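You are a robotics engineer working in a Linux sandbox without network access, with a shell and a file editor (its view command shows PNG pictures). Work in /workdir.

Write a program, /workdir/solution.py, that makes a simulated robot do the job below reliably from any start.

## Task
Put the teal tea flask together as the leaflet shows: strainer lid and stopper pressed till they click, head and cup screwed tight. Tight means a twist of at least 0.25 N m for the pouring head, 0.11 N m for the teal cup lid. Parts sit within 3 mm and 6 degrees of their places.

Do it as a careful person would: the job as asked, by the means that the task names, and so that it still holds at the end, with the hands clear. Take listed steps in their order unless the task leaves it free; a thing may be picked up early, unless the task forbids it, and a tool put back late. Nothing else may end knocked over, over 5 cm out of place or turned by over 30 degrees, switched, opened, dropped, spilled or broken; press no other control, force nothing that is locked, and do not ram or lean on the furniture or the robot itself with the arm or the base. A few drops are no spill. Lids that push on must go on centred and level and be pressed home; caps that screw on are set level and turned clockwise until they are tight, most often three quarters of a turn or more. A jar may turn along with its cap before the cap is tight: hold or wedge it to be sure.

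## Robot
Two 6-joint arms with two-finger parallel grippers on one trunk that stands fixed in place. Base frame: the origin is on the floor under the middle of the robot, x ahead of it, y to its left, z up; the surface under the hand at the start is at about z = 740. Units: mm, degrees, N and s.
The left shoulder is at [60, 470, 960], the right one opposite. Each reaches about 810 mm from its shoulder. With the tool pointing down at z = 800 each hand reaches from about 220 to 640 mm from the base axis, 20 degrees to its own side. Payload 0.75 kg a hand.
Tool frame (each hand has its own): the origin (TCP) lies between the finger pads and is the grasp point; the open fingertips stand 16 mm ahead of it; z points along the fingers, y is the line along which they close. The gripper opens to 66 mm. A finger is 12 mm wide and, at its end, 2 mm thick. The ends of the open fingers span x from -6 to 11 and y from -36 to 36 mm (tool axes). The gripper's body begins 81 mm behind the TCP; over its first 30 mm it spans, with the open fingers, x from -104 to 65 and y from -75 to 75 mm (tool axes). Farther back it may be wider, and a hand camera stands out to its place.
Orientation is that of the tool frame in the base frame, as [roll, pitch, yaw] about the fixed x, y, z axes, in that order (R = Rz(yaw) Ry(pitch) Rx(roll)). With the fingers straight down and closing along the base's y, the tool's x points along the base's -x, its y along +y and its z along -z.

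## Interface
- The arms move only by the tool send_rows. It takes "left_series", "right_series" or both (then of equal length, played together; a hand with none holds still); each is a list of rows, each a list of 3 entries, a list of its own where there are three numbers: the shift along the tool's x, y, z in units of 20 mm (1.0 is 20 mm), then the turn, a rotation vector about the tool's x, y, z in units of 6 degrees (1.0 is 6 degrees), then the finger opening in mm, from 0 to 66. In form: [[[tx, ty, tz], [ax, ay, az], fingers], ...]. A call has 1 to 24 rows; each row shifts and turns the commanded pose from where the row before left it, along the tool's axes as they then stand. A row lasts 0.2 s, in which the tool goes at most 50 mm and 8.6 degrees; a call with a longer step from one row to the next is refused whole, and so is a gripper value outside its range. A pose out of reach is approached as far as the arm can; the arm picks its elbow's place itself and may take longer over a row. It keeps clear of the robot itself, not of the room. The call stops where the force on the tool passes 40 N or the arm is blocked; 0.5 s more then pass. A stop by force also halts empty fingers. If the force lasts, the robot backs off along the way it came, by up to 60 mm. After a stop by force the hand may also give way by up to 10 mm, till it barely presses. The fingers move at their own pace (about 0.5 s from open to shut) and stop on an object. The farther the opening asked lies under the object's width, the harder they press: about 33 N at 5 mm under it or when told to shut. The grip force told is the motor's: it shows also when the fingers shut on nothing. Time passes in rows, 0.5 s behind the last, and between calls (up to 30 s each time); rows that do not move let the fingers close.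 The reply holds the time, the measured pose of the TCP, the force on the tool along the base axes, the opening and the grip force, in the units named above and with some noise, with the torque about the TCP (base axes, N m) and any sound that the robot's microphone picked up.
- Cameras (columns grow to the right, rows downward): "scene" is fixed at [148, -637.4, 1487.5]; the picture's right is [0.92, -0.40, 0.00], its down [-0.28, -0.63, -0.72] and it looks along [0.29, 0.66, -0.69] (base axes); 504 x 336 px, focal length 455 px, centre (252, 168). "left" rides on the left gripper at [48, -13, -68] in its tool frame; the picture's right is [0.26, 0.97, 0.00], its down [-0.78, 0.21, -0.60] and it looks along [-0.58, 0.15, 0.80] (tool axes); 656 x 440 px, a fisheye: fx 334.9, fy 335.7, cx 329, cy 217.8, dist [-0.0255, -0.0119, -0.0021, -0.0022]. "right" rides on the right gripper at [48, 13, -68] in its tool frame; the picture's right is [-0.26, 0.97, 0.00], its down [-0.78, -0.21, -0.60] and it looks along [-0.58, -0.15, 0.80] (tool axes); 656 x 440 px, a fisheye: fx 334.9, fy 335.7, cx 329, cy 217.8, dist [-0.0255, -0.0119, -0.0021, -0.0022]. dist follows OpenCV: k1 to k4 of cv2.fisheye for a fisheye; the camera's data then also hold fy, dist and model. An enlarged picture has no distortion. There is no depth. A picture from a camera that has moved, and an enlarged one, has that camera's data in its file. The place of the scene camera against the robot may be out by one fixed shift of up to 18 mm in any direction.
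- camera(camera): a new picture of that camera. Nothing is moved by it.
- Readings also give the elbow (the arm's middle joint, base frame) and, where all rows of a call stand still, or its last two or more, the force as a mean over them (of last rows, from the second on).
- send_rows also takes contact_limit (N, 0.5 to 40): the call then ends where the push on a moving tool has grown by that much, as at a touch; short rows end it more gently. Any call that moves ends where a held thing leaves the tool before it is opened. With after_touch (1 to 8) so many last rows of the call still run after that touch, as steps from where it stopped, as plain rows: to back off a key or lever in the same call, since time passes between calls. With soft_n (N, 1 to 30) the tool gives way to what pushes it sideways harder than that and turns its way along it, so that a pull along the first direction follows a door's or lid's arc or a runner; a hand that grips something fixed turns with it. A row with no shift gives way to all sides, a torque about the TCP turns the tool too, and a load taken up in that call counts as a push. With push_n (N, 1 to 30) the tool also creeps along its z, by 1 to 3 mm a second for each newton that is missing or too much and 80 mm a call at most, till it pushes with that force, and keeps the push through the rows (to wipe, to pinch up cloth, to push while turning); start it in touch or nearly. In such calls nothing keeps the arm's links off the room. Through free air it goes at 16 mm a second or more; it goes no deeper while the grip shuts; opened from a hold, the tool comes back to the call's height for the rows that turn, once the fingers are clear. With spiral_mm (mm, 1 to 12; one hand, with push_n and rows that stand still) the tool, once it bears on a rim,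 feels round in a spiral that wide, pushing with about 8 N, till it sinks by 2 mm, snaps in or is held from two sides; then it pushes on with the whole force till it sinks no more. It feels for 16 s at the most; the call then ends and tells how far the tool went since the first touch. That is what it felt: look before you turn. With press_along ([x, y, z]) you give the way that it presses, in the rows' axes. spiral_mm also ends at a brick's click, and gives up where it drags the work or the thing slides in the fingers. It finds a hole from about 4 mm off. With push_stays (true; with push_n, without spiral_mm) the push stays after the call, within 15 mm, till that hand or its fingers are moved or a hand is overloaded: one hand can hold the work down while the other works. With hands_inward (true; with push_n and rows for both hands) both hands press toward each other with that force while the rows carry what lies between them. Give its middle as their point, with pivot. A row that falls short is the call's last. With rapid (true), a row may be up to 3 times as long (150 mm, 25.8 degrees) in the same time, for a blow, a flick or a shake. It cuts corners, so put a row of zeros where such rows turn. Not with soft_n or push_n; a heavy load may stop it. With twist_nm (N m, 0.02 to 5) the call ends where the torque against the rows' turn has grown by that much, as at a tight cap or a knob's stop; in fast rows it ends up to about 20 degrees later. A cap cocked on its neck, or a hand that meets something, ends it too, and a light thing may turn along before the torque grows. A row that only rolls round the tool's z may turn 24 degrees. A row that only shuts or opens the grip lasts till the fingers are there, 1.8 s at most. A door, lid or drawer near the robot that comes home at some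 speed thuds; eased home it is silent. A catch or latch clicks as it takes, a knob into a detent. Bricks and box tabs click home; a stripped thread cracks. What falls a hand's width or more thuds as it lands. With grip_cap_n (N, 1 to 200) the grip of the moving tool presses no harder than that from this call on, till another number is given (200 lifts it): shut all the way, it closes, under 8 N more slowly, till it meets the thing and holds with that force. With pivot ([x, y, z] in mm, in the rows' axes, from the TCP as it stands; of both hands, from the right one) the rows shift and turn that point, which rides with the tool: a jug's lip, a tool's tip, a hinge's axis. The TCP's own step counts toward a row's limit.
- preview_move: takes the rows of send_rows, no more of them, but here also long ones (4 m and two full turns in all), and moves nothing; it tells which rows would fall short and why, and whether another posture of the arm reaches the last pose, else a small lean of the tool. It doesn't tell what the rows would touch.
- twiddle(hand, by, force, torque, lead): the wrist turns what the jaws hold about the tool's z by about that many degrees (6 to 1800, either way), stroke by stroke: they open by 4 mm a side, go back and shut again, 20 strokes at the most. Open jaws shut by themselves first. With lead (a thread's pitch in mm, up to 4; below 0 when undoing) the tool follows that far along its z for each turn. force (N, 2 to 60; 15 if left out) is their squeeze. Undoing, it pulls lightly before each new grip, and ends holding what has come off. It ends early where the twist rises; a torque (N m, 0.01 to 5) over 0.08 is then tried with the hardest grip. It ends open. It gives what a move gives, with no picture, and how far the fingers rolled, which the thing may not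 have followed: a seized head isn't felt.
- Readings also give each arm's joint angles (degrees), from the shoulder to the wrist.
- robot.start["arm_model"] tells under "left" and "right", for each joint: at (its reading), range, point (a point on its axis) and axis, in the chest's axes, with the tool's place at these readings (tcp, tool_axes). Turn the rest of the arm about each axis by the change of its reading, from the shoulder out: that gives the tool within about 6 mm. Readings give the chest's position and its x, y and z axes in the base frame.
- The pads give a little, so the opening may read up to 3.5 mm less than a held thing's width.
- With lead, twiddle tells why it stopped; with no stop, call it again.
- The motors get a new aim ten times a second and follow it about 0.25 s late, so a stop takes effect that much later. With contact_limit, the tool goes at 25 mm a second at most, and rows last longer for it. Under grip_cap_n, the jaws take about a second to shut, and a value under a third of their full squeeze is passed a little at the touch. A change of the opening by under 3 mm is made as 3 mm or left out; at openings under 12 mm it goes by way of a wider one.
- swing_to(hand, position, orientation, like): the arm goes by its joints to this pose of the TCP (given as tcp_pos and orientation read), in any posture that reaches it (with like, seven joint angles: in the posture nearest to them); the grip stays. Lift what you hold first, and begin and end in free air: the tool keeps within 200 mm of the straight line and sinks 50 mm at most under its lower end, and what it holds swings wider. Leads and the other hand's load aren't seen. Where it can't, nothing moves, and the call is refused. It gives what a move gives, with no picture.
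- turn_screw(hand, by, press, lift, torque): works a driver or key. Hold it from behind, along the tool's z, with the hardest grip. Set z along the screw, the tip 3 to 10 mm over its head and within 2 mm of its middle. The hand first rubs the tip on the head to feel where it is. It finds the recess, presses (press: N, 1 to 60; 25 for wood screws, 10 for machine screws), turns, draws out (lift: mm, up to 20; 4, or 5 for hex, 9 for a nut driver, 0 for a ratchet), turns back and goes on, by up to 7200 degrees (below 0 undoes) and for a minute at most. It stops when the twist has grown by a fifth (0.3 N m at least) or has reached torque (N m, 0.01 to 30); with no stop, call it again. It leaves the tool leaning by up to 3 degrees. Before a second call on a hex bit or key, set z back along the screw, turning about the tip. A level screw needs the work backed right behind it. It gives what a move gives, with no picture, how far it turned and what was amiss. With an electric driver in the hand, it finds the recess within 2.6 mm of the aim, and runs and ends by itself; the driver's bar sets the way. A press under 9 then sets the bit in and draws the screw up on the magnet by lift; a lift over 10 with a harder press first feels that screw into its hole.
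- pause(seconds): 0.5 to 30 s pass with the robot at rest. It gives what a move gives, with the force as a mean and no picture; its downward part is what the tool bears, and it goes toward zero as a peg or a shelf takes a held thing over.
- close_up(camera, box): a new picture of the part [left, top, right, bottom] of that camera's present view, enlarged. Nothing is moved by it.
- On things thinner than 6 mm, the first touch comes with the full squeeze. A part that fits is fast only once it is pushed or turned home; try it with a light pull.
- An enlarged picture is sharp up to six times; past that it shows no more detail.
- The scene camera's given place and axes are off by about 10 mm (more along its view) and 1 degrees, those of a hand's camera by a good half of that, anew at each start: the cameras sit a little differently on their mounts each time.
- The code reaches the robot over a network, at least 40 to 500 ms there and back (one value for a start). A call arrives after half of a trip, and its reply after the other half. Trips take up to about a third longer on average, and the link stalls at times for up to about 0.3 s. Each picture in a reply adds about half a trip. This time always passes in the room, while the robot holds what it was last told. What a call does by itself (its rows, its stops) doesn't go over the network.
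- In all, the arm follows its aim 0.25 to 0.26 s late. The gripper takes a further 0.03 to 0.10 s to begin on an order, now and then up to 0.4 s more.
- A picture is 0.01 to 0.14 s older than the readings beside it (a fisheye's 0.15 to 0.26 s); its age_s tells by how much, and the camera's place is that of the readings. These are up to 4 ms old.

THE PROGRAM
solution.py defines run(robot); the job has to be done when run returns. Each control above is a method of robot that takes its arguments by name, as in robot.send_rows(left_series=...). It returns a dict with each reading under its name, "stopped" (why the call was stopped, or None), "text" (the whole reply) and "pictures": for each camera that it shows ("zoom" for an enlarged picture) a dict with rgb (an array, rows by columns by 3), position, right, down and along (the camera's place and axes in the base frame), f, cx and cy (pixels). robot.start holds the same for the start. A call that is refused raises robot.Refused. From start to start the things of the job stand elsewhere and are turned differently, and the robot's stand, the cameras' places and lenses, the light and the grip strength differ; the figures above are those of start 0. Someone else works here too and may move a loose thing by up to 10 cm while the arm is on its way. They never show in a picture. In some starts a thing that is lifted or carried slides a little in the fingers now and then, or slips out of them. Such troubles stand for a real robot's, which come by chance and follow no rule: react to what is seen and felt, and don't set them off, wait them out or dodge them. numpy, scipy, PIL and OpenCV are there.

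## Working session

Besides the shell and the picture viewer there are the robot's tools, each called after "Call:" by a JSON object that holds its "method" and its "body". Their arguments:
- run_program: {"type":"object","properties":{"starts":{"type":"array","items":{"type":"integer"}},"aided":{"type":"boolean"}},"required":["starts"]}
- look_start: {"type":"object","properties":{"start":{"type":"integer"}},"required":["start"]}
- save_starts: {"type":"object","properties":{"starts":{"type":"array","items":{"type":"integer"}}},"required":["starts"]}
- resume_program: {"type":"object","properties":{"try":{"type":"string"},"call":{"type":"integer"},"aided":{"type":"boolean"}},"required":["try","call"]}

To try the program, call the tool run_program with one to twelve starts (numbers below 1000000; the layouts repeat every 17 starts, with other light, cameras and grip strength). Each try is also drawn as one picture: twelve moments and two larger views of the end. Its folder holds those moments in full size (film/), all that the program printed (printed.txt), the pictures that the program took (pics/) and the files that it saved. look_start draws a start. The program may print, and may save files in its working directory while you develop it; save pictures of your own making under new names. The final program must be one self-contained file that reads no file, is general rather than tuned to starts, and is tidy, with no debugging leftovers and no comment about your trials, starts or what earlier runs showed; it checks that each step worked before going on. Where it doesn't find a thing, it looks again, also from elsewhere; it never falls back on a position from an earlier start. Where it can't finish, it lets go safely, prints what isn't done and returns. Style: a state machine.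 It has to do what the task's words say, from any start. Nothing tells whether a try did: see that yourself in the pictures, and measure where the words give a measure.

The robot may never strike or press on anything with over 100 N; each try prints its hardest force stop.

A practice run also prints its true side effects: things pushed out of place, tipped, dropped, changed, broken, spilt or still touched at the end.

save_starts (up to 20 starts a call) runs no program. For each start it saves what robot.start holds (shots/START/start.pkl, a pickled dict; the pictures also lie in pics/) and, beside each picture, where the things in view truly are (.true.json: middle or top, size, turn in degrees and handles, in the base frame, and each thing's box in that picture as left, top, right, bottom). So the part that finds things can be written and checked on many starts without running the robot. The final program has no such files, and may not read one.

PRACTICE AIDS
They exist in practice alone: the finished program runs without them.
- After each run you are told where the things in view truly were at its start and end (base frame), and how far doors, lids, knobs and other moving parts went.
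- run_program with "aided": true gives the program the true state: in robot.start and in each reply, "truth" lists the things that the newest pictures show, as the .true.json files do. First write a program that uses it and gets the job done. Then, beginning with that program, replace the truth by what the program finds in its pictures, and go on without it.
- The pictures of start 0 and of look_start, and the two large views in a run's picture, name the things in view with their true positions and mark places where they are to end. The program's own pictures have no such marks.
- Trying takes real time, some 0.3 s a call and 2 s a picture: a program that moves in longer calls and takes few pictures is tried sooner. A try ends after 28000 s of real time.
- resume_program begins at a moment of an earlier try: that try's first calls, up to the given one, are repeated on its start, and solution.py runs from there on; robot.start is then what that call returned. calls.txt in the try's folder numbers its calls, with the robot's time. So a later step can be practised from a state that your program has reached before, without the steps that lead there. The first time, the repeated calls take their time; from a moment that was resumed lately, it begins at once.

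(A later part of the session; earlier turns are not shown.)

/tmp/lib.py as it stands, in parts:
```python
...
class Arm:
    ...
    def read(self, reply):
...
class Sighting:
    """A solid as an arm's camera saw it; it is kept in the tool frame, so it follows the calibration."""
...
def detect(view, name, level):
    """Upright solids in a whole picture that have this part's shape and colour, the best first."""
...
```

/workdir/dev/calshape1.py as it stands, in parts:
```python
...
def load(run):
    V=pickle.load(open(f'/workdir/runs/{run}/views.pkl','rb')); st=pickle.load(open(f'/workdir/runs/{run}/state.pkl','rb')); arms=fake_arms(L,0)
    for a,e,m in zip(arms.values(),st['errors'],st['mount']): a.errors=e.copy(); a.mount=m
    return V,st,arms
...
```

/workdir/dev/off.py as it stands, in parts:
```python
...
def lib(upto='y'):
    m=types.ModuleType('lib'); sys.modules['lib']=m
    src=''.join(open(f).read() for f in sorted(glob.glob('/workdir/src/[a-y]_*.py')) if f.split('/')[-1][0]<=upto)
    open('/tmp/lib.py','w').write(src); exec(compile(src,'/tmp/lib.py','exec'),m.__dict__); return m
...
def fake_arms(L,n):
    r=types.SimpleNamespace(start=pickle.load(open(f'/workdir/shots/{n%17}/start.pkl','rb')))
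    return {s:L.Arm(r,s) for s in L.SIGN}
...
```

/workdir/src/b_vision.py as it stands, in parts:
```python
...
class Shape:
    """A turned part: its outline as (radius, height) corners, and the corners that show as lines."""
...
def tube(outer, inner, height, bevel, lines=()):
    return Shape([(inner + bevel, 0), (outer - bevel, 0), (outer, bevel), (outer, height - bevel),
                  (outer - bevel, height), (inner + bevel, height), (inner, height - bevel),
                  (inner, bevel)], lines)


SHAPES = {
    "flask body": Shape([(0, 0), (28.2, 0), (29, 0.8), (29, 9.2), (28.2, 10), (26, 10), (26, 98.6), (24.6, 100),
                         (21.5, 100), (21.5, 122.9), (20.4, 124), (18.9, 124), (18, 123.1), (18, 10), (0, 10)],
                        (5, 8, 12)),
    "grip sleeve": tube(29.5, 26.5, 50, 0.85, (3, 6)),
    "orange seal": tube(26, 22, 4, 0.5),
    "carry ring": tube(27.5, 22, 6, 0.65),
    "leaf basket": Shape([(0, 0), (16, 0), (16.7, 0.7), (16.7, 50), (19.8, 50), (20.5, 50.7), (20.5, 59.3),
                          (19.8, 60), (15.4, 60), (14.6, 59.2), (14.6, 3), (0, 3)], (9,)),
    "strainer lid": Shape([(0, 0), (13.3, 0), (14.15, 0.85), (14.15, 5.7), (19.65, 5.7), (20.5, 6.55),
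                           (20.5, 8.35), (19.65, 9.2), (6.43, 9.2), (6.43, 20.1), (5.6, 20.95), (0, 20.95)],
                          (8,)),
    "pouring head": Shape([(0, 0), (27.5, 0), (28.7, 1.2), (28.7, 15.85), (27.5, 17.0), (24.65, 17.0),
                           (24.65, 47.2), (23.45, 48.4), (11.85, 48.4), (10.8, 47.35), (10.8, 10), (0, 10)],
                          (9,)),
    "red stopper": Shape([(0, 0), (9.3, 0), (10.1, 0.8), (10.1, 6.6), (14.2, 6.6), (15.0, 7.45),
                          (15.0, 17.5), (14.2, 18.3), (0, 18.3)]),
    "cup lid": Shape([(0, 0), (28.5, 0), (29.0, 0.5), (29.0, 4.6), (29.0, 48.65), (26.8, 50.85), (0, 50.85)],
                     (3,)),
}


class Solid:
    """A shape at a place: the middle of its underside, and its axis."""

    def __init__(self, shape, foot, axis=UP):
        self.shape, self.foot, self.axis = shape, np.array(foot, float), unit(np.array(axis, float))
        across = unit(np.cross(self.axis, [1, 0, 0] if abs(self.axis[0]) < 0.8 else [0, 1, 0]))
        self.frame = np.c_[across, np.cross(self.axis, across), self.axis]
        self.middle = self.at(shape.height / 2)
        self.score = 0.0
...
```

```bash
cd /workdir && for f in dev/build.py dev/devlog.py dev/expG.py dev/expH.py dev/show.py dev/off.py dev/shapes1.py dev/calshape1.py dev/mont.py; do echo "=== $f"; cat $f; done; ls runs; ls runs/017_start22 | head -50
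```

```text
=== dev/build.py
import sys,glob
# usage: build.py [extra files...]  (dev build) | build.py final
args=sys.argv[1:]
final=args==['final']
fs=sorted(glob.glob('/workdir/src/[a-y]_*.py'))
if not final and args and args[0].startswith('upto='): fs=[f for f in fs if f.split('/')[-1][0]<=args[0][5]]; args=args[1:]
s=''.join(open(f).read() for f in fs+([] if final else args))
if final: s=''.join(l for l in s.splitlines(True) if not l.rstrip().endswith('#D'))
open('/workdir/solution.py','w').write(s.rstrip()+'\n')
compile(s,'solution.py','exec')
=== dev/devlog.py


# ---- development helpers
import time as _time
np.set_printoptions(linewidth=220, suppress=True, precision=2)
_LOG = open("log.txt", "w"); _N = [0]; _T0 = _time.time()
def log(*a):
    print("%4.0f" % (_time.time() - _T0), *[round(float(x), 2) if isinstance(x, (float, np.floating)) else x for x in a], file=_LOG, flush=True)
def sounds(arm):
    return [l for l in arm.reply["text"].splitlines() if "sound" in l.lower() or "click" in l.lower() or "hear" in l.lower()]
def shot(view, solids, label=""):
    im = np.ascontiguousarray(view.picture["rgb"]).copy()
    for s in solids:
        pts = visible_contour(view, s, 2.5)[0]
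        for u in view.project(pts) if len(pts) else ():
            cv2.circle(im, (int(round(u[0])), int(round(u[1]))), 1, (255, 255, 0), -1)
    _N[0] += 1
    cv2.putText(im, "%d %s" % (_N[0], label), (4, 24), 0, .8, (0, 255, 0), 2, cv2.LINE_AA)
    cv2.imwrite("s%03d.jpg" % _N[0], im[:, :, ::-1]); log("      [pic %d]" % _N[0], label)
PEEK = [False]
def peek(job, label):
    if not PEEK[0]: return
    o = [a for a in job.arms if a is not job.arm][0]
    R = outward(o, job.station, 48); p = job.station + 125 * UP - 190 * (R @ np.array([-.3, -.1 * 0, .95]))
    R = spin(2, 0) @ R
    q = o.joints_for(p, R)
    if np.abs(q - o.q).max() > 8: o.swing(q); o.send([], 3)
    shot(o.look([Solid(tube(40, 1, 110, .1), job.station + 75 * UP)], 2), [], label)
def save(job, name="state.pkl"):
    import pickle
    pickle.dump(dict(errors=[a.errors for a in job.arms], mount=[a.mount for a in job.arms], marks={k: m.solid.foot for k, m in job.marks.items()},
                     done=job.done, station=job.station, rest=job.rest, rest_axis=job.rest_axis, levels=job.levels), open(name, "wb"))
KEEP = []
def keep(job, view, solid):
    import pickle
    names = {id(v): k for k, v in SHAPES.items()}
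    if solid is None: solid = Solid(SHAPES[FLASK], [0, 0, 0])
    what = names.get(id(solid.shape)) or [(names[id(s)], h) for s, h in solid.shape.members]
    pic = dict(view.picture); pic["rgb"] = cv2.imencode(".jpg", pic["rgb"], [1, 97, cv2.IMWRITE_JPEG_SAMPLING_FACTOR, cv2.IMWRITE_JPEG_SAMPLING_FACTOR_444])[1]
    KEEP.append(dict(n=_N[0], what=what, pic=pic, side=view.arm.side, q=view.q, errors=view.arm.errors.copy(), mount=view.arm.mount.copy(), width=view.arm.width,
                     foot=solid.foot, axis=solid.axis, score=solid.score, done=list(job.done)))
    pickle.dump(KEEP, open("views.pkl", "wb"))
=== dev/expG.py


def run(robot):
    global SQUASH
    PEEK[0]=True
    job=Job(robot); job.prepare(); job.survey(); save(job)
    SQUASH=1.2 if job.station[1]>0 else 2.2
    for i,name in enumerate(PARTS):
        log('==',name); save(job,'state%d.pkl'%i)
        PEEK[0]=name in ('orange seal','strainer lid','pouring head','red stopper','cup lid')
        if name==FLASK and np.linalg.norm(job.station-job.marks[FLASK].solid.foot)<3: continue
        for a in job.arms: job.rise(a,990); job.park(a)
        job.take(name); job.put(name)
        if PARTS[name].fastening=='click': job.click(name)
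        job.release(name)
        if PARTS[name].fastening=='screw': job.screw(name,.33 if name=='pouring head' else .16)
=== dev/expH.py


def run(robot):
    job=Job(robot); job.prepare(); job.survey(); save(job); rng=np.random.default_rng(int(abs(job.arms[0].q[0])*100))
    for arm in job.arms:
        for name,m in list(job.marks.items()):
            solid=m.solid; n=0
            for k in range(40):
                pitch=rng.choice([0,0,15,30,45]); R=leaning(heading(solid.foot-SHOULDER[arm.side])+rng.uniform(-80,80)*(1 if pitch<20 else .3),pitch)
                p=solid.at(solid.shape.height)-R@TIPS-rng.uniform(25,75)*R[:,2]+rng.uniform(-25,25)*R[:,1]
                q=arm.solve(p,R); pts=hand_points(p,R)
                if q is None or q[2]<28 or clearance(pts,job.posts(None))<15 or room_behind(pts,solid)<5 or arm.solve(p+60*UP,R) is None: continue
                job.travel(arm,p,R); view,found=job.measure(arm,solid,8,1.0,job.standing([name])); log(name,found.foot-solid.foot,found.score); n+=1
                if n==2: break
        job.rise(arm,990); job.park(arm)
    name='orange seal'; part=PARTS[name]
    arm,R,pitch=choose_grip(job.arms,name,job.marks[name].solid,job.posts(name),job.station,job.rest_axis)
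    for squash in (8,5,3.5,2.5):
        solid=job.marks[name].solid
        job.travel(arm,solid.at(part.tips)-R@TIPS-STANDOFF*R[:,2],R)
        view,found=job.measure(arm,solid,12,1.0); found=job.note(name,view,found)
        p=found.at(-2)-R@TIPS
        arm.glide(p,R,step=8,rest=3); arm.settle(p,R,TIPS,1.2,1.2); held=found.within(*arm.pose())
        arm.set_grip(52-squash); arm.send([],2); log('squash',squash,arm.width,arm.reply[arm.side+'_grasp_force'],held.foot)
        arm.glide(p+40*UP,R); arm.glide(p+60*UP+40*R[:,1],R,step=25); arm.glide(p+30*UP,R,step=25)
        view=arm.look([held.carried(*arm.pose())],10); shot(view,[held.carried(*arm.pose())],'squash %.1f'%squash); log(arm.width,arm.reply[arm.side+'_grasp_force'])
        arm.glide(p+1*UP,R,step=6); arm.set_grip(66)
=== dev/show.py
import sys,glob,cv2
sys.path.insert(0,'/workdir/dev')
from mont import mont
d=sorted(glob.glob('/workdir/runs/*'+sys.argv[1]))[-1]
ids=[]
for a in sys.argv[2].split(','):
    lo,_,hi=a.partition('-'); ids+=range(int(lo),int(hi or lo)+1)
fs=[f for f in (f'{d}/s{i:03d}.jpg' for i in ids) if glob.glob(f)]
n=int(sys.argv[3]) if len(sys.argv)>3 else 6
ims=[]
for f in fs:
    m=cv2.imread(f)[:,:,::-1]; S=max(m.shape[:2]); ims.append(cv2.copyMakeBorder(m,0,S-m.shape[0],0,S-m.shape[1],cv2.BORDER_CONSTANT))
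mont(ims,n,min(656,int(sys.argv[4]) if len(sys.argv)>4 else 1800//n))
=== dev/off.py
import sys,pickle,glob,types,time
import numpy as np
np.set_printoptions(linewidth=200,suppress=True,precision=2)
def lib(upto='y'):
    m=types.ModuleType('lib'); sys.modules['lib']=m
    src=''.join(open(f).read() for f in sorted(glob.glob('/workdir/src/[a-y]_*.py')) if f.split('/')[-1][0]<=upto)
    open('/tmp/lib.py','w').write(src); exec(compile(src,'/tmp/lib.py','exec'),m.__dict__); return m
TN={'teal flask body':'flask body','teal cup lid':'cup lid'}
def truth_feet(things):
    out={}
    for t in things:
        n=TN.get(t['name'],t['name']); c=np.array(t['centre'],float); c[2]=t['foot_top_z'][0] if 'foot_top_z' in t else c[2]-t['size'][2]/2
        if n=='carry ring': c[:2]-=14.5*np.array([np.cos(np.radians(t['yaw'])),np.sin(np.radians(t['yaw']))])
        out[n]=c
    return out
def fake_arms(L,n):
    r=types.SimpleNamespace(start=pickle.load(open(f'/workdir/shots/{n%17}/start.pkl','rb')))
    return {s:L.Arm(r,s) for s in L.SIGN}
def draw(view,solids,im=None,scale=1,col=(255,255,0)):
    import cv2
    if im is None: im=cv2.resize(view.picture['rgb'],None,fx=scale,fy=scale,interpolation=cv2.INTER_CUBIC)
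    for s in solids:
        pts,_=s.contour(view.eye,2.5); pts=pts[view.shows(pts)] if len(pts) else pts
        if len(pts):
            for u in (view.project(pts)+.5)*scale-.5: cv2.circle(im,(int(round(u[0])),int(round(u[1]))),0 if scale==1 else 1,col,-1)
    return im
=== dev/shapes1.py
# parametrised outlines
P0={
'flask body':dict(rf=29,bf=.8,hf=10,rb=26,bb=1.4,hs=100,rn=21.5,bn=1.1,H=124,ri=18,bi=1.0),
'grip sleeve':dict(ro=29.5,ri=26.5,H=50,b=.85),
'orange seal':dict(ro=26,ri=21.7,H=4.1,b=.55),
'carry ring':dict(ro=27.5,ri=21.9,H=5.8,b=.63),
'leaf basket':dict(r0=16.7,b0=.7,rb=16.7,hc=50,rc=20.5,b=.7,H=60,ri=14.6),
'strainer lid':dict(rp=14.15,bp=.85,h1=5.7,rf=20.5,b=.85,h2=9.2,rk=6.43,bk=.85,H=20.95),
'pouring head':dict(rs=28.7,bs=1.2,hs=17,ru=24.65,b=1.2,H=48.4,ri=10.8,bi=1.05),
'red stopper':dict(rp=10.1,bp=.8,h1=6.6,r=15,b=.8,H=18.3),
'cup lid':dict(r=29,b0=.5,hb=4.6,b=2.2,H=50.85)}
def tube(ro,ri,H,b): return [(ri+b,0),(ro-b,0),(ro,b),(ro,H-b),(ro-b,H),(ri+b,H),(ri,H-b),(ri,b)]
def flask(rf,bf,hf,rb,bb,hs,rn,bn,H,ri,bi): return [(0,0),(rf-bf,0),(rf,bf),(rf,hf-bf),(rf-bf,hf),(rb,hf),(rb,hs-bb),(rb-bb,hs),(rn,hs),(rn,H-bn),(rn-bn,H),(ri+bi,H),(ri,H-bi),(ri,10),(0,10)]
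def basket(r0,b0,rb,hc,rc,b,H,ri): return [(0,0),(rb-b0,0),(rb,b0),(rb,hc),(rc-b,hc),(rc,hc+b),(rc,H-b),(rc-b,H),(ri+b,H),(ri,H-b),(ri,3),(0,3)]
def lid(rp,bp,h1,rf,b,h2,rk,bk,H): return [(0,0),(rp-bp,0),(rp,bp),(rp,h1),(rf-b,h1),(rf,h1+b),(rf,h2-b),(rf-b,h2),(rk,h2),(rk,H-bk),(rk-bk,H),(0,H)]
def head(rs,bs,hs,ru,b,H,ri,bi): return [(0,0),(rs-bs,0),(rs,bs),(rs,hs-bs),(rs-bs,hs),(ru,hs),(ru,H-b),(ru-b,H),(ri+bi,H),(ri,H-bi),(ri,10),(0,10)]
def stopper(rp,bp,h1,r,b,H): return [(0,0),(rp-bp,0),(rp,bp),(rp,h1),(r-b,h1),(r,h1+b),(r,H-b),(r-b,H),(0,H)]
def cup(r,b0,hb,b,H): return [(0,0),(r-b0,0),(r,b0),(r,hb),(r,H-b),(r-b,H),(0,H)]
F={'flask body':(flask,(5,8,12)),'grip sleeve':(tube,(3,6)),'orange seal':(tube,()),'carry ring':(tube,()),'leaf basket':(basket,(9,)),'strainer lid':(lid,(8,)),'pouring head':(head,(9,)),'red stopper':(stopper,()),'cup lid':(cup,(3,))}
=== dev/calshape1.py
import sys; sys.path.insert(0,'/workdir/dev')
from off import *
import cv2, shapes1 as S
L=lib(); L.log=lambda *a:0
P={k:dict(v) for k,v in S.P0.items()}
if len(sys.argv)>1: P=pickle.load(open('/workdir/dev/par1.pkl','rb'))
def shape(k,p=None): return L.Shape(S.F[k][0](**(p or P[k])),S.F[k][1])
def load(run):
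    V=pickle.load(open(f'/workdir/runs/{run}/views.pkl','rb')); st=pickle.load(open(f'/workdir/runs/{run}/state.pkl','rb')); arms=fake_arms(L,0)
    for a,e,m in zip(arms.values(),st['errors'],st['mount']): a.errors=e.copy(); a.mount=m
    return V,st,arms
def mk(v,arms):
    a=arms[v['side']]; a.q=v['q']; a.width=v['width']; pic=dict(v['pic']); pic['rgb']=cv2.imdecode(pic['rgb'],1); return a.view(pic)
D=[]
for run in ('017_start12','017_start22','017_start9'):
    V,st,arms=load(run); V=V[:-4]
    D.append((V,st,arms,{k:L.Mark(shape(k),f,f[2]) for k,f in st['marks'].items()}))
for rnd in range(2):
    obs={k:[] for k in P}
    for V,st,arms,marks in D:
        for k in marks: marks[k]=L.Mark(shape(k),marks[k].solid.foot,marks[k].solid.foot[2])
        pairs=[]; near=[]
        for v in V:
            view=mk(v,arms)
            for k in (marks if 'dist' in v['pic'] else [v['what']]):
                s=marks[k].solid; view.screens=view.screens[:4]+[m.solid for kk,m in marks.items() if kk!=k]
                if 'dist' in v['pic']:
                    if view.shows(s.contour(view.eye)[0]).mean()<.9 or np.linalg.norm(s.middle-view.eye)>500: continue
                    f=L.fit(view,L.search(view,s,5,0),1.)
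                else: f=L.fit(view,L.search(view,s,8,.025),.5)
                if f.score>.65:
                    sg=L.Sighting(view,f); sg.enlarged=False; pairs.append((sg,marks[k]))
                    if 'dist' not in v['pic']: near.append((v,k,sg))
        e0={s:a.errors.copy() for s,a in arms.items()}
        z0=[sg.seen.carried(*sg.arm.pose(sg.q)).foot[2]-marks[k].solid.foot[2] for v,k,sg in near]
        L.calibrate(list(arms.values()),pairs,(5,3,3,3))
        r=np.array([sg.terms(m)[0][:3] for sg,m in pairs]); print('res',np.sqrt((r**2).mean(0)),[a.errors-e0[s] for s,a in arms.items()])
        print(' dz',np.round(z0,1),'\n ->',np.round([sg.seen.carried(*sg.arm.pose(sg.q)).foot[2]-marks[k].solid.foot[2] for v,k,sg in near],1))
        for v,k,sg in near:
            view=mk(v,arms); view.screens+=[m.solid for kk,m in marks.items() if kk!=k]
            obs[k].append([view,L.Solid(shape(k),sg.foot_on(marks[k].solid.foot[2])),marks[k].solid.foot[2]])
    for k,O in obs.items():
        names=list(P[k]); n=len(names); p0=np.array([S.P0[k][x] for x in names],float)
        for reach,width in ((8,3),(6,2),(5,1.3),(4,1),(3,.7),(3,.7)):
            sh=shape(k); dout=np.array([(np.array(S.F[k][0](**{**P[k],x:P[k][x]+1}),float)-sh.outline) for x in names])
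            parts=[]; prior=[np.full(n,1/.6**2)]; off=[np.array([P[k][x] for x in names])-p0]
            for j,o in enumerate(O):
                view,s,lev=o; s=o[1]=L.Solid(sh,s.foot,s.axis)
                pts,tan=L.visible_contour(view,s,1.5,True); loc=(pts-s.foot)@s.frame; rz=np.c_[np.hypot(loc[:,0],loc[:,1]),loc[:,2]]
                u=(((rz[:,None]-sh.outline)*sh.step).sum(2)/(sh.step**2).sum(1)).clip(0,1); d=np.linalg.norm(sh.outline+u[...,None]*sh.step-rz[:,None],axis=2); i=d.argmin(1); u=u[np.arange(len(i)),i][:,None]
                rad=L.unit(loc[:,:2])@s.frame[:,:2].T; M=[]
                for dd in dout:
                    c=dd[i]*(1-u)+np.roll(dd,-1,0)[i]*u; M.append(rad*c[:,:1]+s.axis*c[:,1:])
                M+=[*np.eye(3),*(np.cross(s.frame[:,q],pts-s.middle) for q in (0,1))]
                pl,w,ra=view.edges(pts,tan,M,reach); R=np.zeros((len(pts),n+5*len(O))); R[:,:n]=ra[:,:n]; R[:,n+5*j:n+5*j+5]=ra[:,n:]
                parts.append((pl,w,R)); prior.append([.01,.01,1/.5**2,*[np.radians(.3)**-2]*2]); off.append([0,0,s.foot[2]-lev,*(np.cross(L.UP,s.axis)@s.frame[:,:2])])
            m,sc=L.snap(*(np.vstack(x) for x in zip(*parts)),width,np.concatenate(prior),np.concatenate(off))
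            for x,dv in zip(names,m): P[k][x]+=dv
            for j,o in enumerate(O): o[1]=o[1].moved(m[n+5*j:n+5*j+3],m[n+5*j+3:n+5*j+5])
        print(k,len(O),'%.2f'%sc,' '.join('%s=%.2f'%kv for kv in P[k].items()),'dz',np.round([o[1].foot[2]-o[2] for o in O],1))
pickle.dump(P,open('/workdir/dev/par1.pkl','wb'))
=== dev/mont.py
import cv2,numpy as np
def mont(ims,n=4,w=400,path='/tmp/a.png',labels=None):
    out=[]
    for i,m in enumerate(ims):
        h=int(round(w*m.shape[0]/m.shape[1])); m=cv2.resize(np.ascontiguousarray(m),(w,h),interpolation=cv2.INTER_AREA if m.shape[1]>=w else cv2.INTER_CUBIC)
        if labels: cv2.putText(m,str(labels[i]),(4,16),0,.5,(255,255,0),1,cv2.LINE_AA)
        out.append(m)
    rows=[]
    for i in range(0,len(out),n):
        r=out[i:i+n];H=max(m.shape[0] for m in r)
        r=[np.pad(m,((0,H-m.shape[0]),(0,0),(0,0))) for m in r]
        while len(r)<n: r.append(r[0]*0)
        rows.append(np.hstack(r))
    cv2.imwrite(path,np.vstack(rows)[:,:,::-1])
002_start0
003_start0
004_start0
005_start0
005_start3
005_start5
006_start1
006_start13
006_start9
007_start0
007_start13
007_start2
007_start7
008_start3
009_start2
009_start21
009_start3
010_start3
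011_start3
012_start3
013_start3
014_start0
014_start1
014_start10
014_start13
014_start14
014_start15
014_start3
014_start8
015_start0
016_start12
016_start3
017_start12
017_start22
017_start9
calls.txt
film
film.png
log.txt
pics
printed.txt
s001.jpg
s002.jpg
s003.jpg
s004.jpg
s005.jpg
s006.jpg
s007.jpg
s008.jpg
s009.jpg
s010.jpg
s011.jpg
s012.jpg
s013.jpg
s014.jpg
s015.jpg
s016.jpg
s017.jpg
s018.jpg
s019.jpg
s020.jpg
s021.jpg
s022.jpg
s023.jpg
s024.jpg
s025.jpg
s026.jpg
s027.jpg
s028.jpg
s029.jpg
s030.jpg
s031.jpg
s032.jpg
s033.jpg
s034.jpg
s035.jpg
s036.jpg
solution.py
state.pkl
views.pkl
```

View /workdir/start0/pics/000_scene.png

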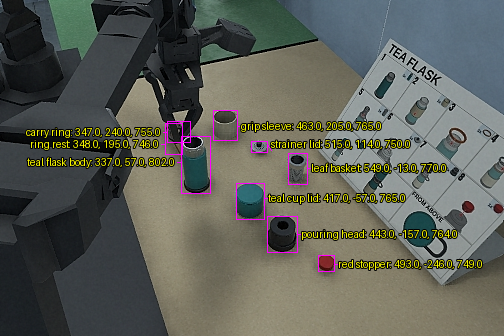

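```bash
cd /workdir && python3 -c "
import json,glob
t=json.load(open(sorted(glob.glob('shots/0/pics/*scene*.true.json'))[0]))
for x in (t if isinstance(t,list) else t.get('things',t)): print(x)
"; cat runs/017_start22/log.txt | tail -40; sed -n 170,200p runs/017_start22/calls.txt | cut -c1-150; python3 dev/show.py 017_start22 29-36 4 450
```

```text
{'name': 'teal flask body', 'centre': [337.0, 57.0, 802.0], 'size': [58.0, 58.0, 124.0], 'yaw': -6.0, 'tilt': 0, 'foot_top_z': [740.0, 864.0], 'box': [181, 136, 210, 193]}
{'name': 'grip sleeve', 'centre': [463.0, 205.0, 765.0], 'size': [59.0, 59.0, 50.0], 'yaw': 173.0, 'tilt': 0, 'foot_top_z': [740.0, 790.0], 'box': [213, 110, 237, 140]}
{'name': 'orange seal', 'centre': [350.0, 140.0, 754.0], 'size': [52.0, 52.0, 4.0], 'yaw': -88.0, 'tilt': 0, 'foot_top_z': [752.0, 756.0]}
{'name': 'carry ring', 'centre': [347.0, 240.0, 755.0], 'size': [84.0, 55.0, 6.0], 'yaw': 92.0, 'tilt': 0, 'foot_top_z': [752.0, 758.0], 'box': [167, 121, 190, 142]}
{'name': 'leaf basket', 'centre': [549.0, -13.0, 770.0], 'size': [41.0, 41.0, 60.0], 'yaw': 101.0, 'tilt': 0, 'foot_top_z': [740.0, 800.0], 'box': [288, 153, 307, 184]}
{'name': 'strainer lid', 'centre': [515.0, 114.0, 750.0], 'size': [41.0, 41.0, 21.0], 'yaw': -171.0, 'tilt': 0, 'foot_top_z': [740.0, 761.0], 'box': [251, 141, 267, 152]}
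{'name': 'pouring head', 'centre': [443.0, -157.0, 764.0], 'size': [58.0, 58.0, 48.0], 'yaw': 158.0, 'tilt': 0, 'foot_top_z': [740.0, 788.0], 'box': [267, 216, 297, 252]}
{'name': 'red stopper', 'centre': [493.0, -246.0, 749.0], 'size': [30.0, 30.0, 18.0], 'yaw': -60.0, 'tilt': 0, 'foot_top_z': [740.0, 758.0], 'box': [318, 255, 334, 271]}
{'name': 'teal cup lid', 'centre': [417.0, -57.0, 765.0], 'size': [58.0, 58.0, 51.0], 'yaw': 156.0, 'tilt': 0, 'foot_top_z': [740.0, 791.0], 'box': [236, 183, 264, 219]}
{'name': 'ring rest', 'centre': [348.0, 195.0, 746.0], 'size': [170.0, 38.0, 12.0], 'yaw': -88.0, 'tilt': 0, 'foot_top_z': [740.0, 752.0], 'box': [165, 123, 182, 154]}
 158       [pic 22] 0.96
 158 cup lid [0.83 1.9  3.67] 0.96
 163       [pic 23] 0.91
 163 grip sleeve [-1.18  1.1   3.82] 0.91
 167       [pic 24] 0.90
 167 grip sleeve [3.12 2.67 6.25] 0.9
 172       [pic 25] 0.03
 172 leaf basket [3.92 2.56 7.64] 0.03
 176       [pic 26] 0.06
 176 leaf basket [ 8.24 -3.58  5.88] 0.06
 179       [pic 27] 0.91
 179 flask body [-1.79  0.24  2.81] 0.91
 182       [pic 28] 0.88
 182 flask body [-2.41  0.44  3.32] 0.88
 184    grip orange seal left room 37 yaw -60 pitch 0
 188       [pic 29] 0.72
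 188    note orange seal score 0.72 [ 0.36 -0.03  1.08  0.05  0.01] [348.66 119.65 755.92] 0.25
 190       settle [-0.11 -0.29 -0.37 -0.26 -0.19 -0.15]
 193 squash 8 44.3 0.9 [ 3.11 -0.23 14.37]
 199       [pic 30] squash 8.0
 199 43.9 0.2
 209       [pic 31] 0.73
 209    note orange seal score 0.73 [ 1.02 -1.24  0.99  0.13 -0.05] [349.45 118.25 753.52] 0.77
 211       settle [ 0.38 -0.25  0.05 -0.06  0.1   0.19]
 214 squash 5 47.3 1.2 [ 2.87  0.22 13.95]
 219       [pic 32] squash 5.0
 219 47.1 0.1
 229       [pic 33] 0.64
 229    note orange seal score 0.64 [-0.52 -1.23  0.94  0.01  0.02] [348.35 117.82 753.25] 0.07
 232       settle [-0.71  0.6  -1.16 -0.14 -0.11  0.26]
 238 squash 3.5 48.9 0.3 [ 4.18 -0.32 15.17]
 245       [pic 34] squash 3.5
 245 49.0 0.1
 255       [pic 35] 0.78
 255    note orange seal score 0.78 [-2.28 -4.6   0.43  0.09 -0.07] [347.2  115.39 752.31] 0.61
 257       settle [ 1.54 -1.24 -0.2  -0.52 -0.38  0.2 ]
 259       settle [-0.53  1.17 -0.18  0.11  0.04 -0.1 ]
 266 squash 2.5 49.0 1.7 [ 4.55  0.14 14.18]
 272       [pic 36] squash 2.5
 272 48.6 0.0
170 232.5 s close_up
171 233.9 s swing_to
172 234.9 s send_rows
173 234.9 s close_up
174 236.8 s send_rows
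175 238.8 s swing_to
176 240.7 s swing_to
177 242.8 s send_rows
178 243.8 s send_rows
179 243.8 s close_up
180 246.9 s send_rows
181 248.1 s send_rows
182 249.1 s send_rows
183 251.0 s send_rows
184 252.6 s send_rows
185 254.1 s send_rows
186 254.2 s close_up
187 256.4 s send_rows
188 258.2 s send_rows
189 260.6 s send_rows
190 261.4 s swing_to
191 263.5 s send_rows
192 264.5 s send_rows
193 264.5 s close_up
194 267.9 s send_rows
195 268.8 s send_rows
196 269.8 s send_rows
197 271.8 s send_rows
198 273.3 s send_rows
199 275.1 s send_rows
200 275.1 s close_up
```

View /tmp/a.png

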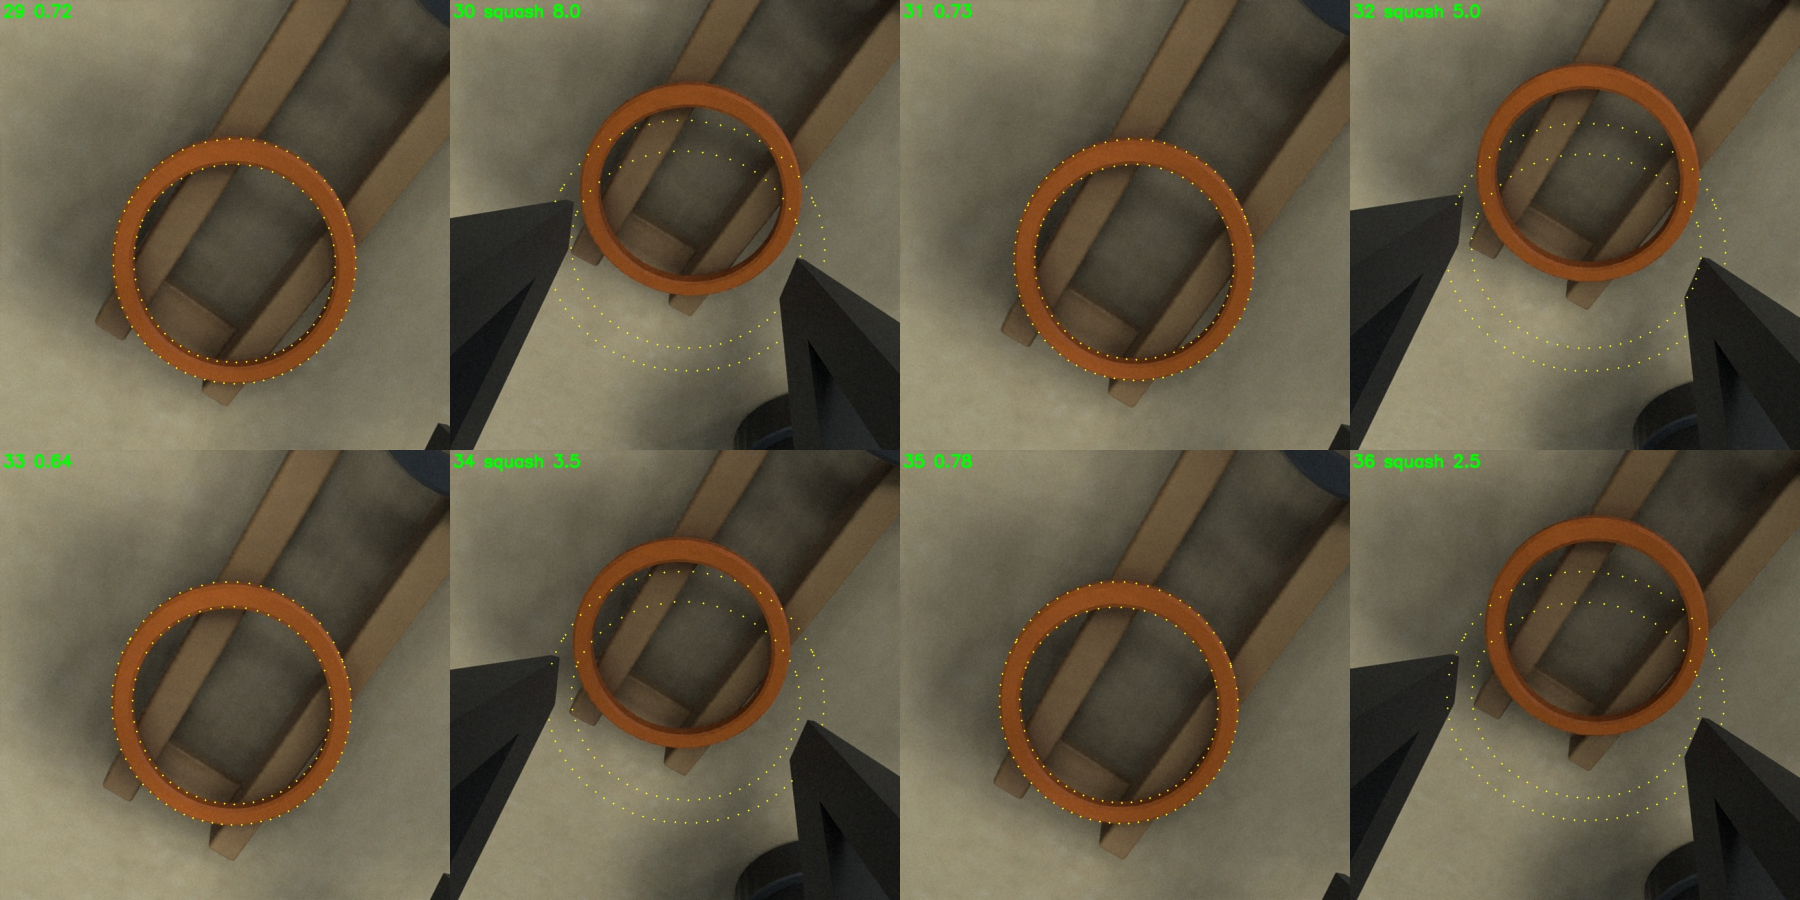

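```bash
cd /workdir && cp -r src /workdir/dev/src_v1 && python3 - <<'E'
import re
s=open('src/b_vision.py').read()
a=s.index('SHAPES = {'); b=s.index('class Solid:')
s=s[:a]+'''SHAPES = {
    "flask body": Shape([(0, 0), (27.5, 0), (28.95, 1.45), (28.95, 8.75), (27.5, 10.2), (26, 10.2), (26, 98.9),
                         (24.8, 100.1), (21.2, 100.1), (21.2, 123.15), (20.3, 124.1), (18.85, 124.1),
                         (17.9, 123.15), (17.9, 10), (0, 10)], (5, 8, 12)),
    "grip sleeve": tube(29.55, 26.4, 50.1, 0.9, (3, 6)),
    "orange seal": tube(26.3, 21.9, 4.5, 0.7),
    "carry ring": tube(27.6, 21.95, 6, 0.7),
    "leaf basket": Shape([(0, 0), (16, 0), (16.75, 0.75), (16.75, 49.75), (19.8, 49.75), (20.55, 50.5),
                          (20.55, 59.1), (19.8, 59.85), (15.3, 59.85), (14.55, 59.1), (14.55, 3), (0, 3)], (9,)),
    "strainer lid": Shape([(0, 0), (13.4, 0), (13.9, 0.5), (13.9, 5.9), (19.8, 5.9), (20.55, 6.6), (20.55, 8.2),
                           (19.8, 8.95), (6.5, 8.95), (6.5, 19.95), (5.5, 20.95), (0, 20.95)], (8,)),
    "pouring head": Shape([(0, 0), (28.3, 0), (29, 0.7), (29, 15.45), (28.3, 16.15), (24.95, 16.15),
                           (24.95, 47.25), (23.9, 48.25), (12, 48.25), (10.95, 47.2), (10.95, 10), (0, 10)], (9,)),
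    "red stopper": Shape([(0, 0), (9.3, 0), (10.1, 0.8), (10.1, 6.4), (14, 6.4), (15, 7.4), (15, 17.45),
                          (14, 18.45), (0, 18.45)]),
    "cup lid": Shape([(0, 0), (28.55, 0), (29.05, 0.5), (29.05, 4.8), (29.05, 49), (27.05, 51), (0, 51)], (3,)),
}


'''+s[b:]
open('src/b_vision.py','w').write(s)
E
cat > dev/fit1.py <<'E'
import sys; sys.path.insert(0,'/workdir/dev')
from off import *
import cv2
L=lib(); L.log=lambda *a:0
def load(run):
    V=pickle.load(open(f'/workdir/runs/{run}/views.pkl','rb')); st=pickle.load(open(f'/workdir/runs/{run}/state.pkl','rb')); arms=fake_arms(L,0)
    for a,e,m in zip(arms.values(),st['errors'],st['mount']): a.errors=e.copy(); a.mount=m
    return V,st,arms
def mk(v,arms):
    a=arms[v['side']]; a.q=v['q']; a.width=v['width']; pic=dict(v['pic']); pic['rgb']=cv2.imdecode(pic['rgb'],1); return a.view(pic)
if __name__=='__main__':
  for run in ('017_start12','017_start22','017_start9'):
    V,st,arms=load(run); V=V[:-4]
    for a in arms.values(): a.errors[:]=0
    levels={k:f[2] for k,f in st['marks'].items()}
    det={k:[] for k in levels}; t=time.time()
    for v in V:
        if 'dist' in v['pic']:
            view=mk(v,arms)
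            for k in det: det[k].append([L.Sighting(view,s) for s in L.detect(view,k,levels[k])])
    print(run,'detect',time.time()-t)
    pickle.dump({k:[[(s.arm.side,s.q,s.score,s.seen.foot,s.seen.axis) for s in ss] for ss in vv] for k,vv in det.items()},open(f'/tmp/det_{run}.pkl','wb'))
E
python3 dev/fit1.py
```

```text
017_start12 detect 13.837164402008057
017_start22 detect 22.480573892593384
017_start9 detect 22.80257248878479
```

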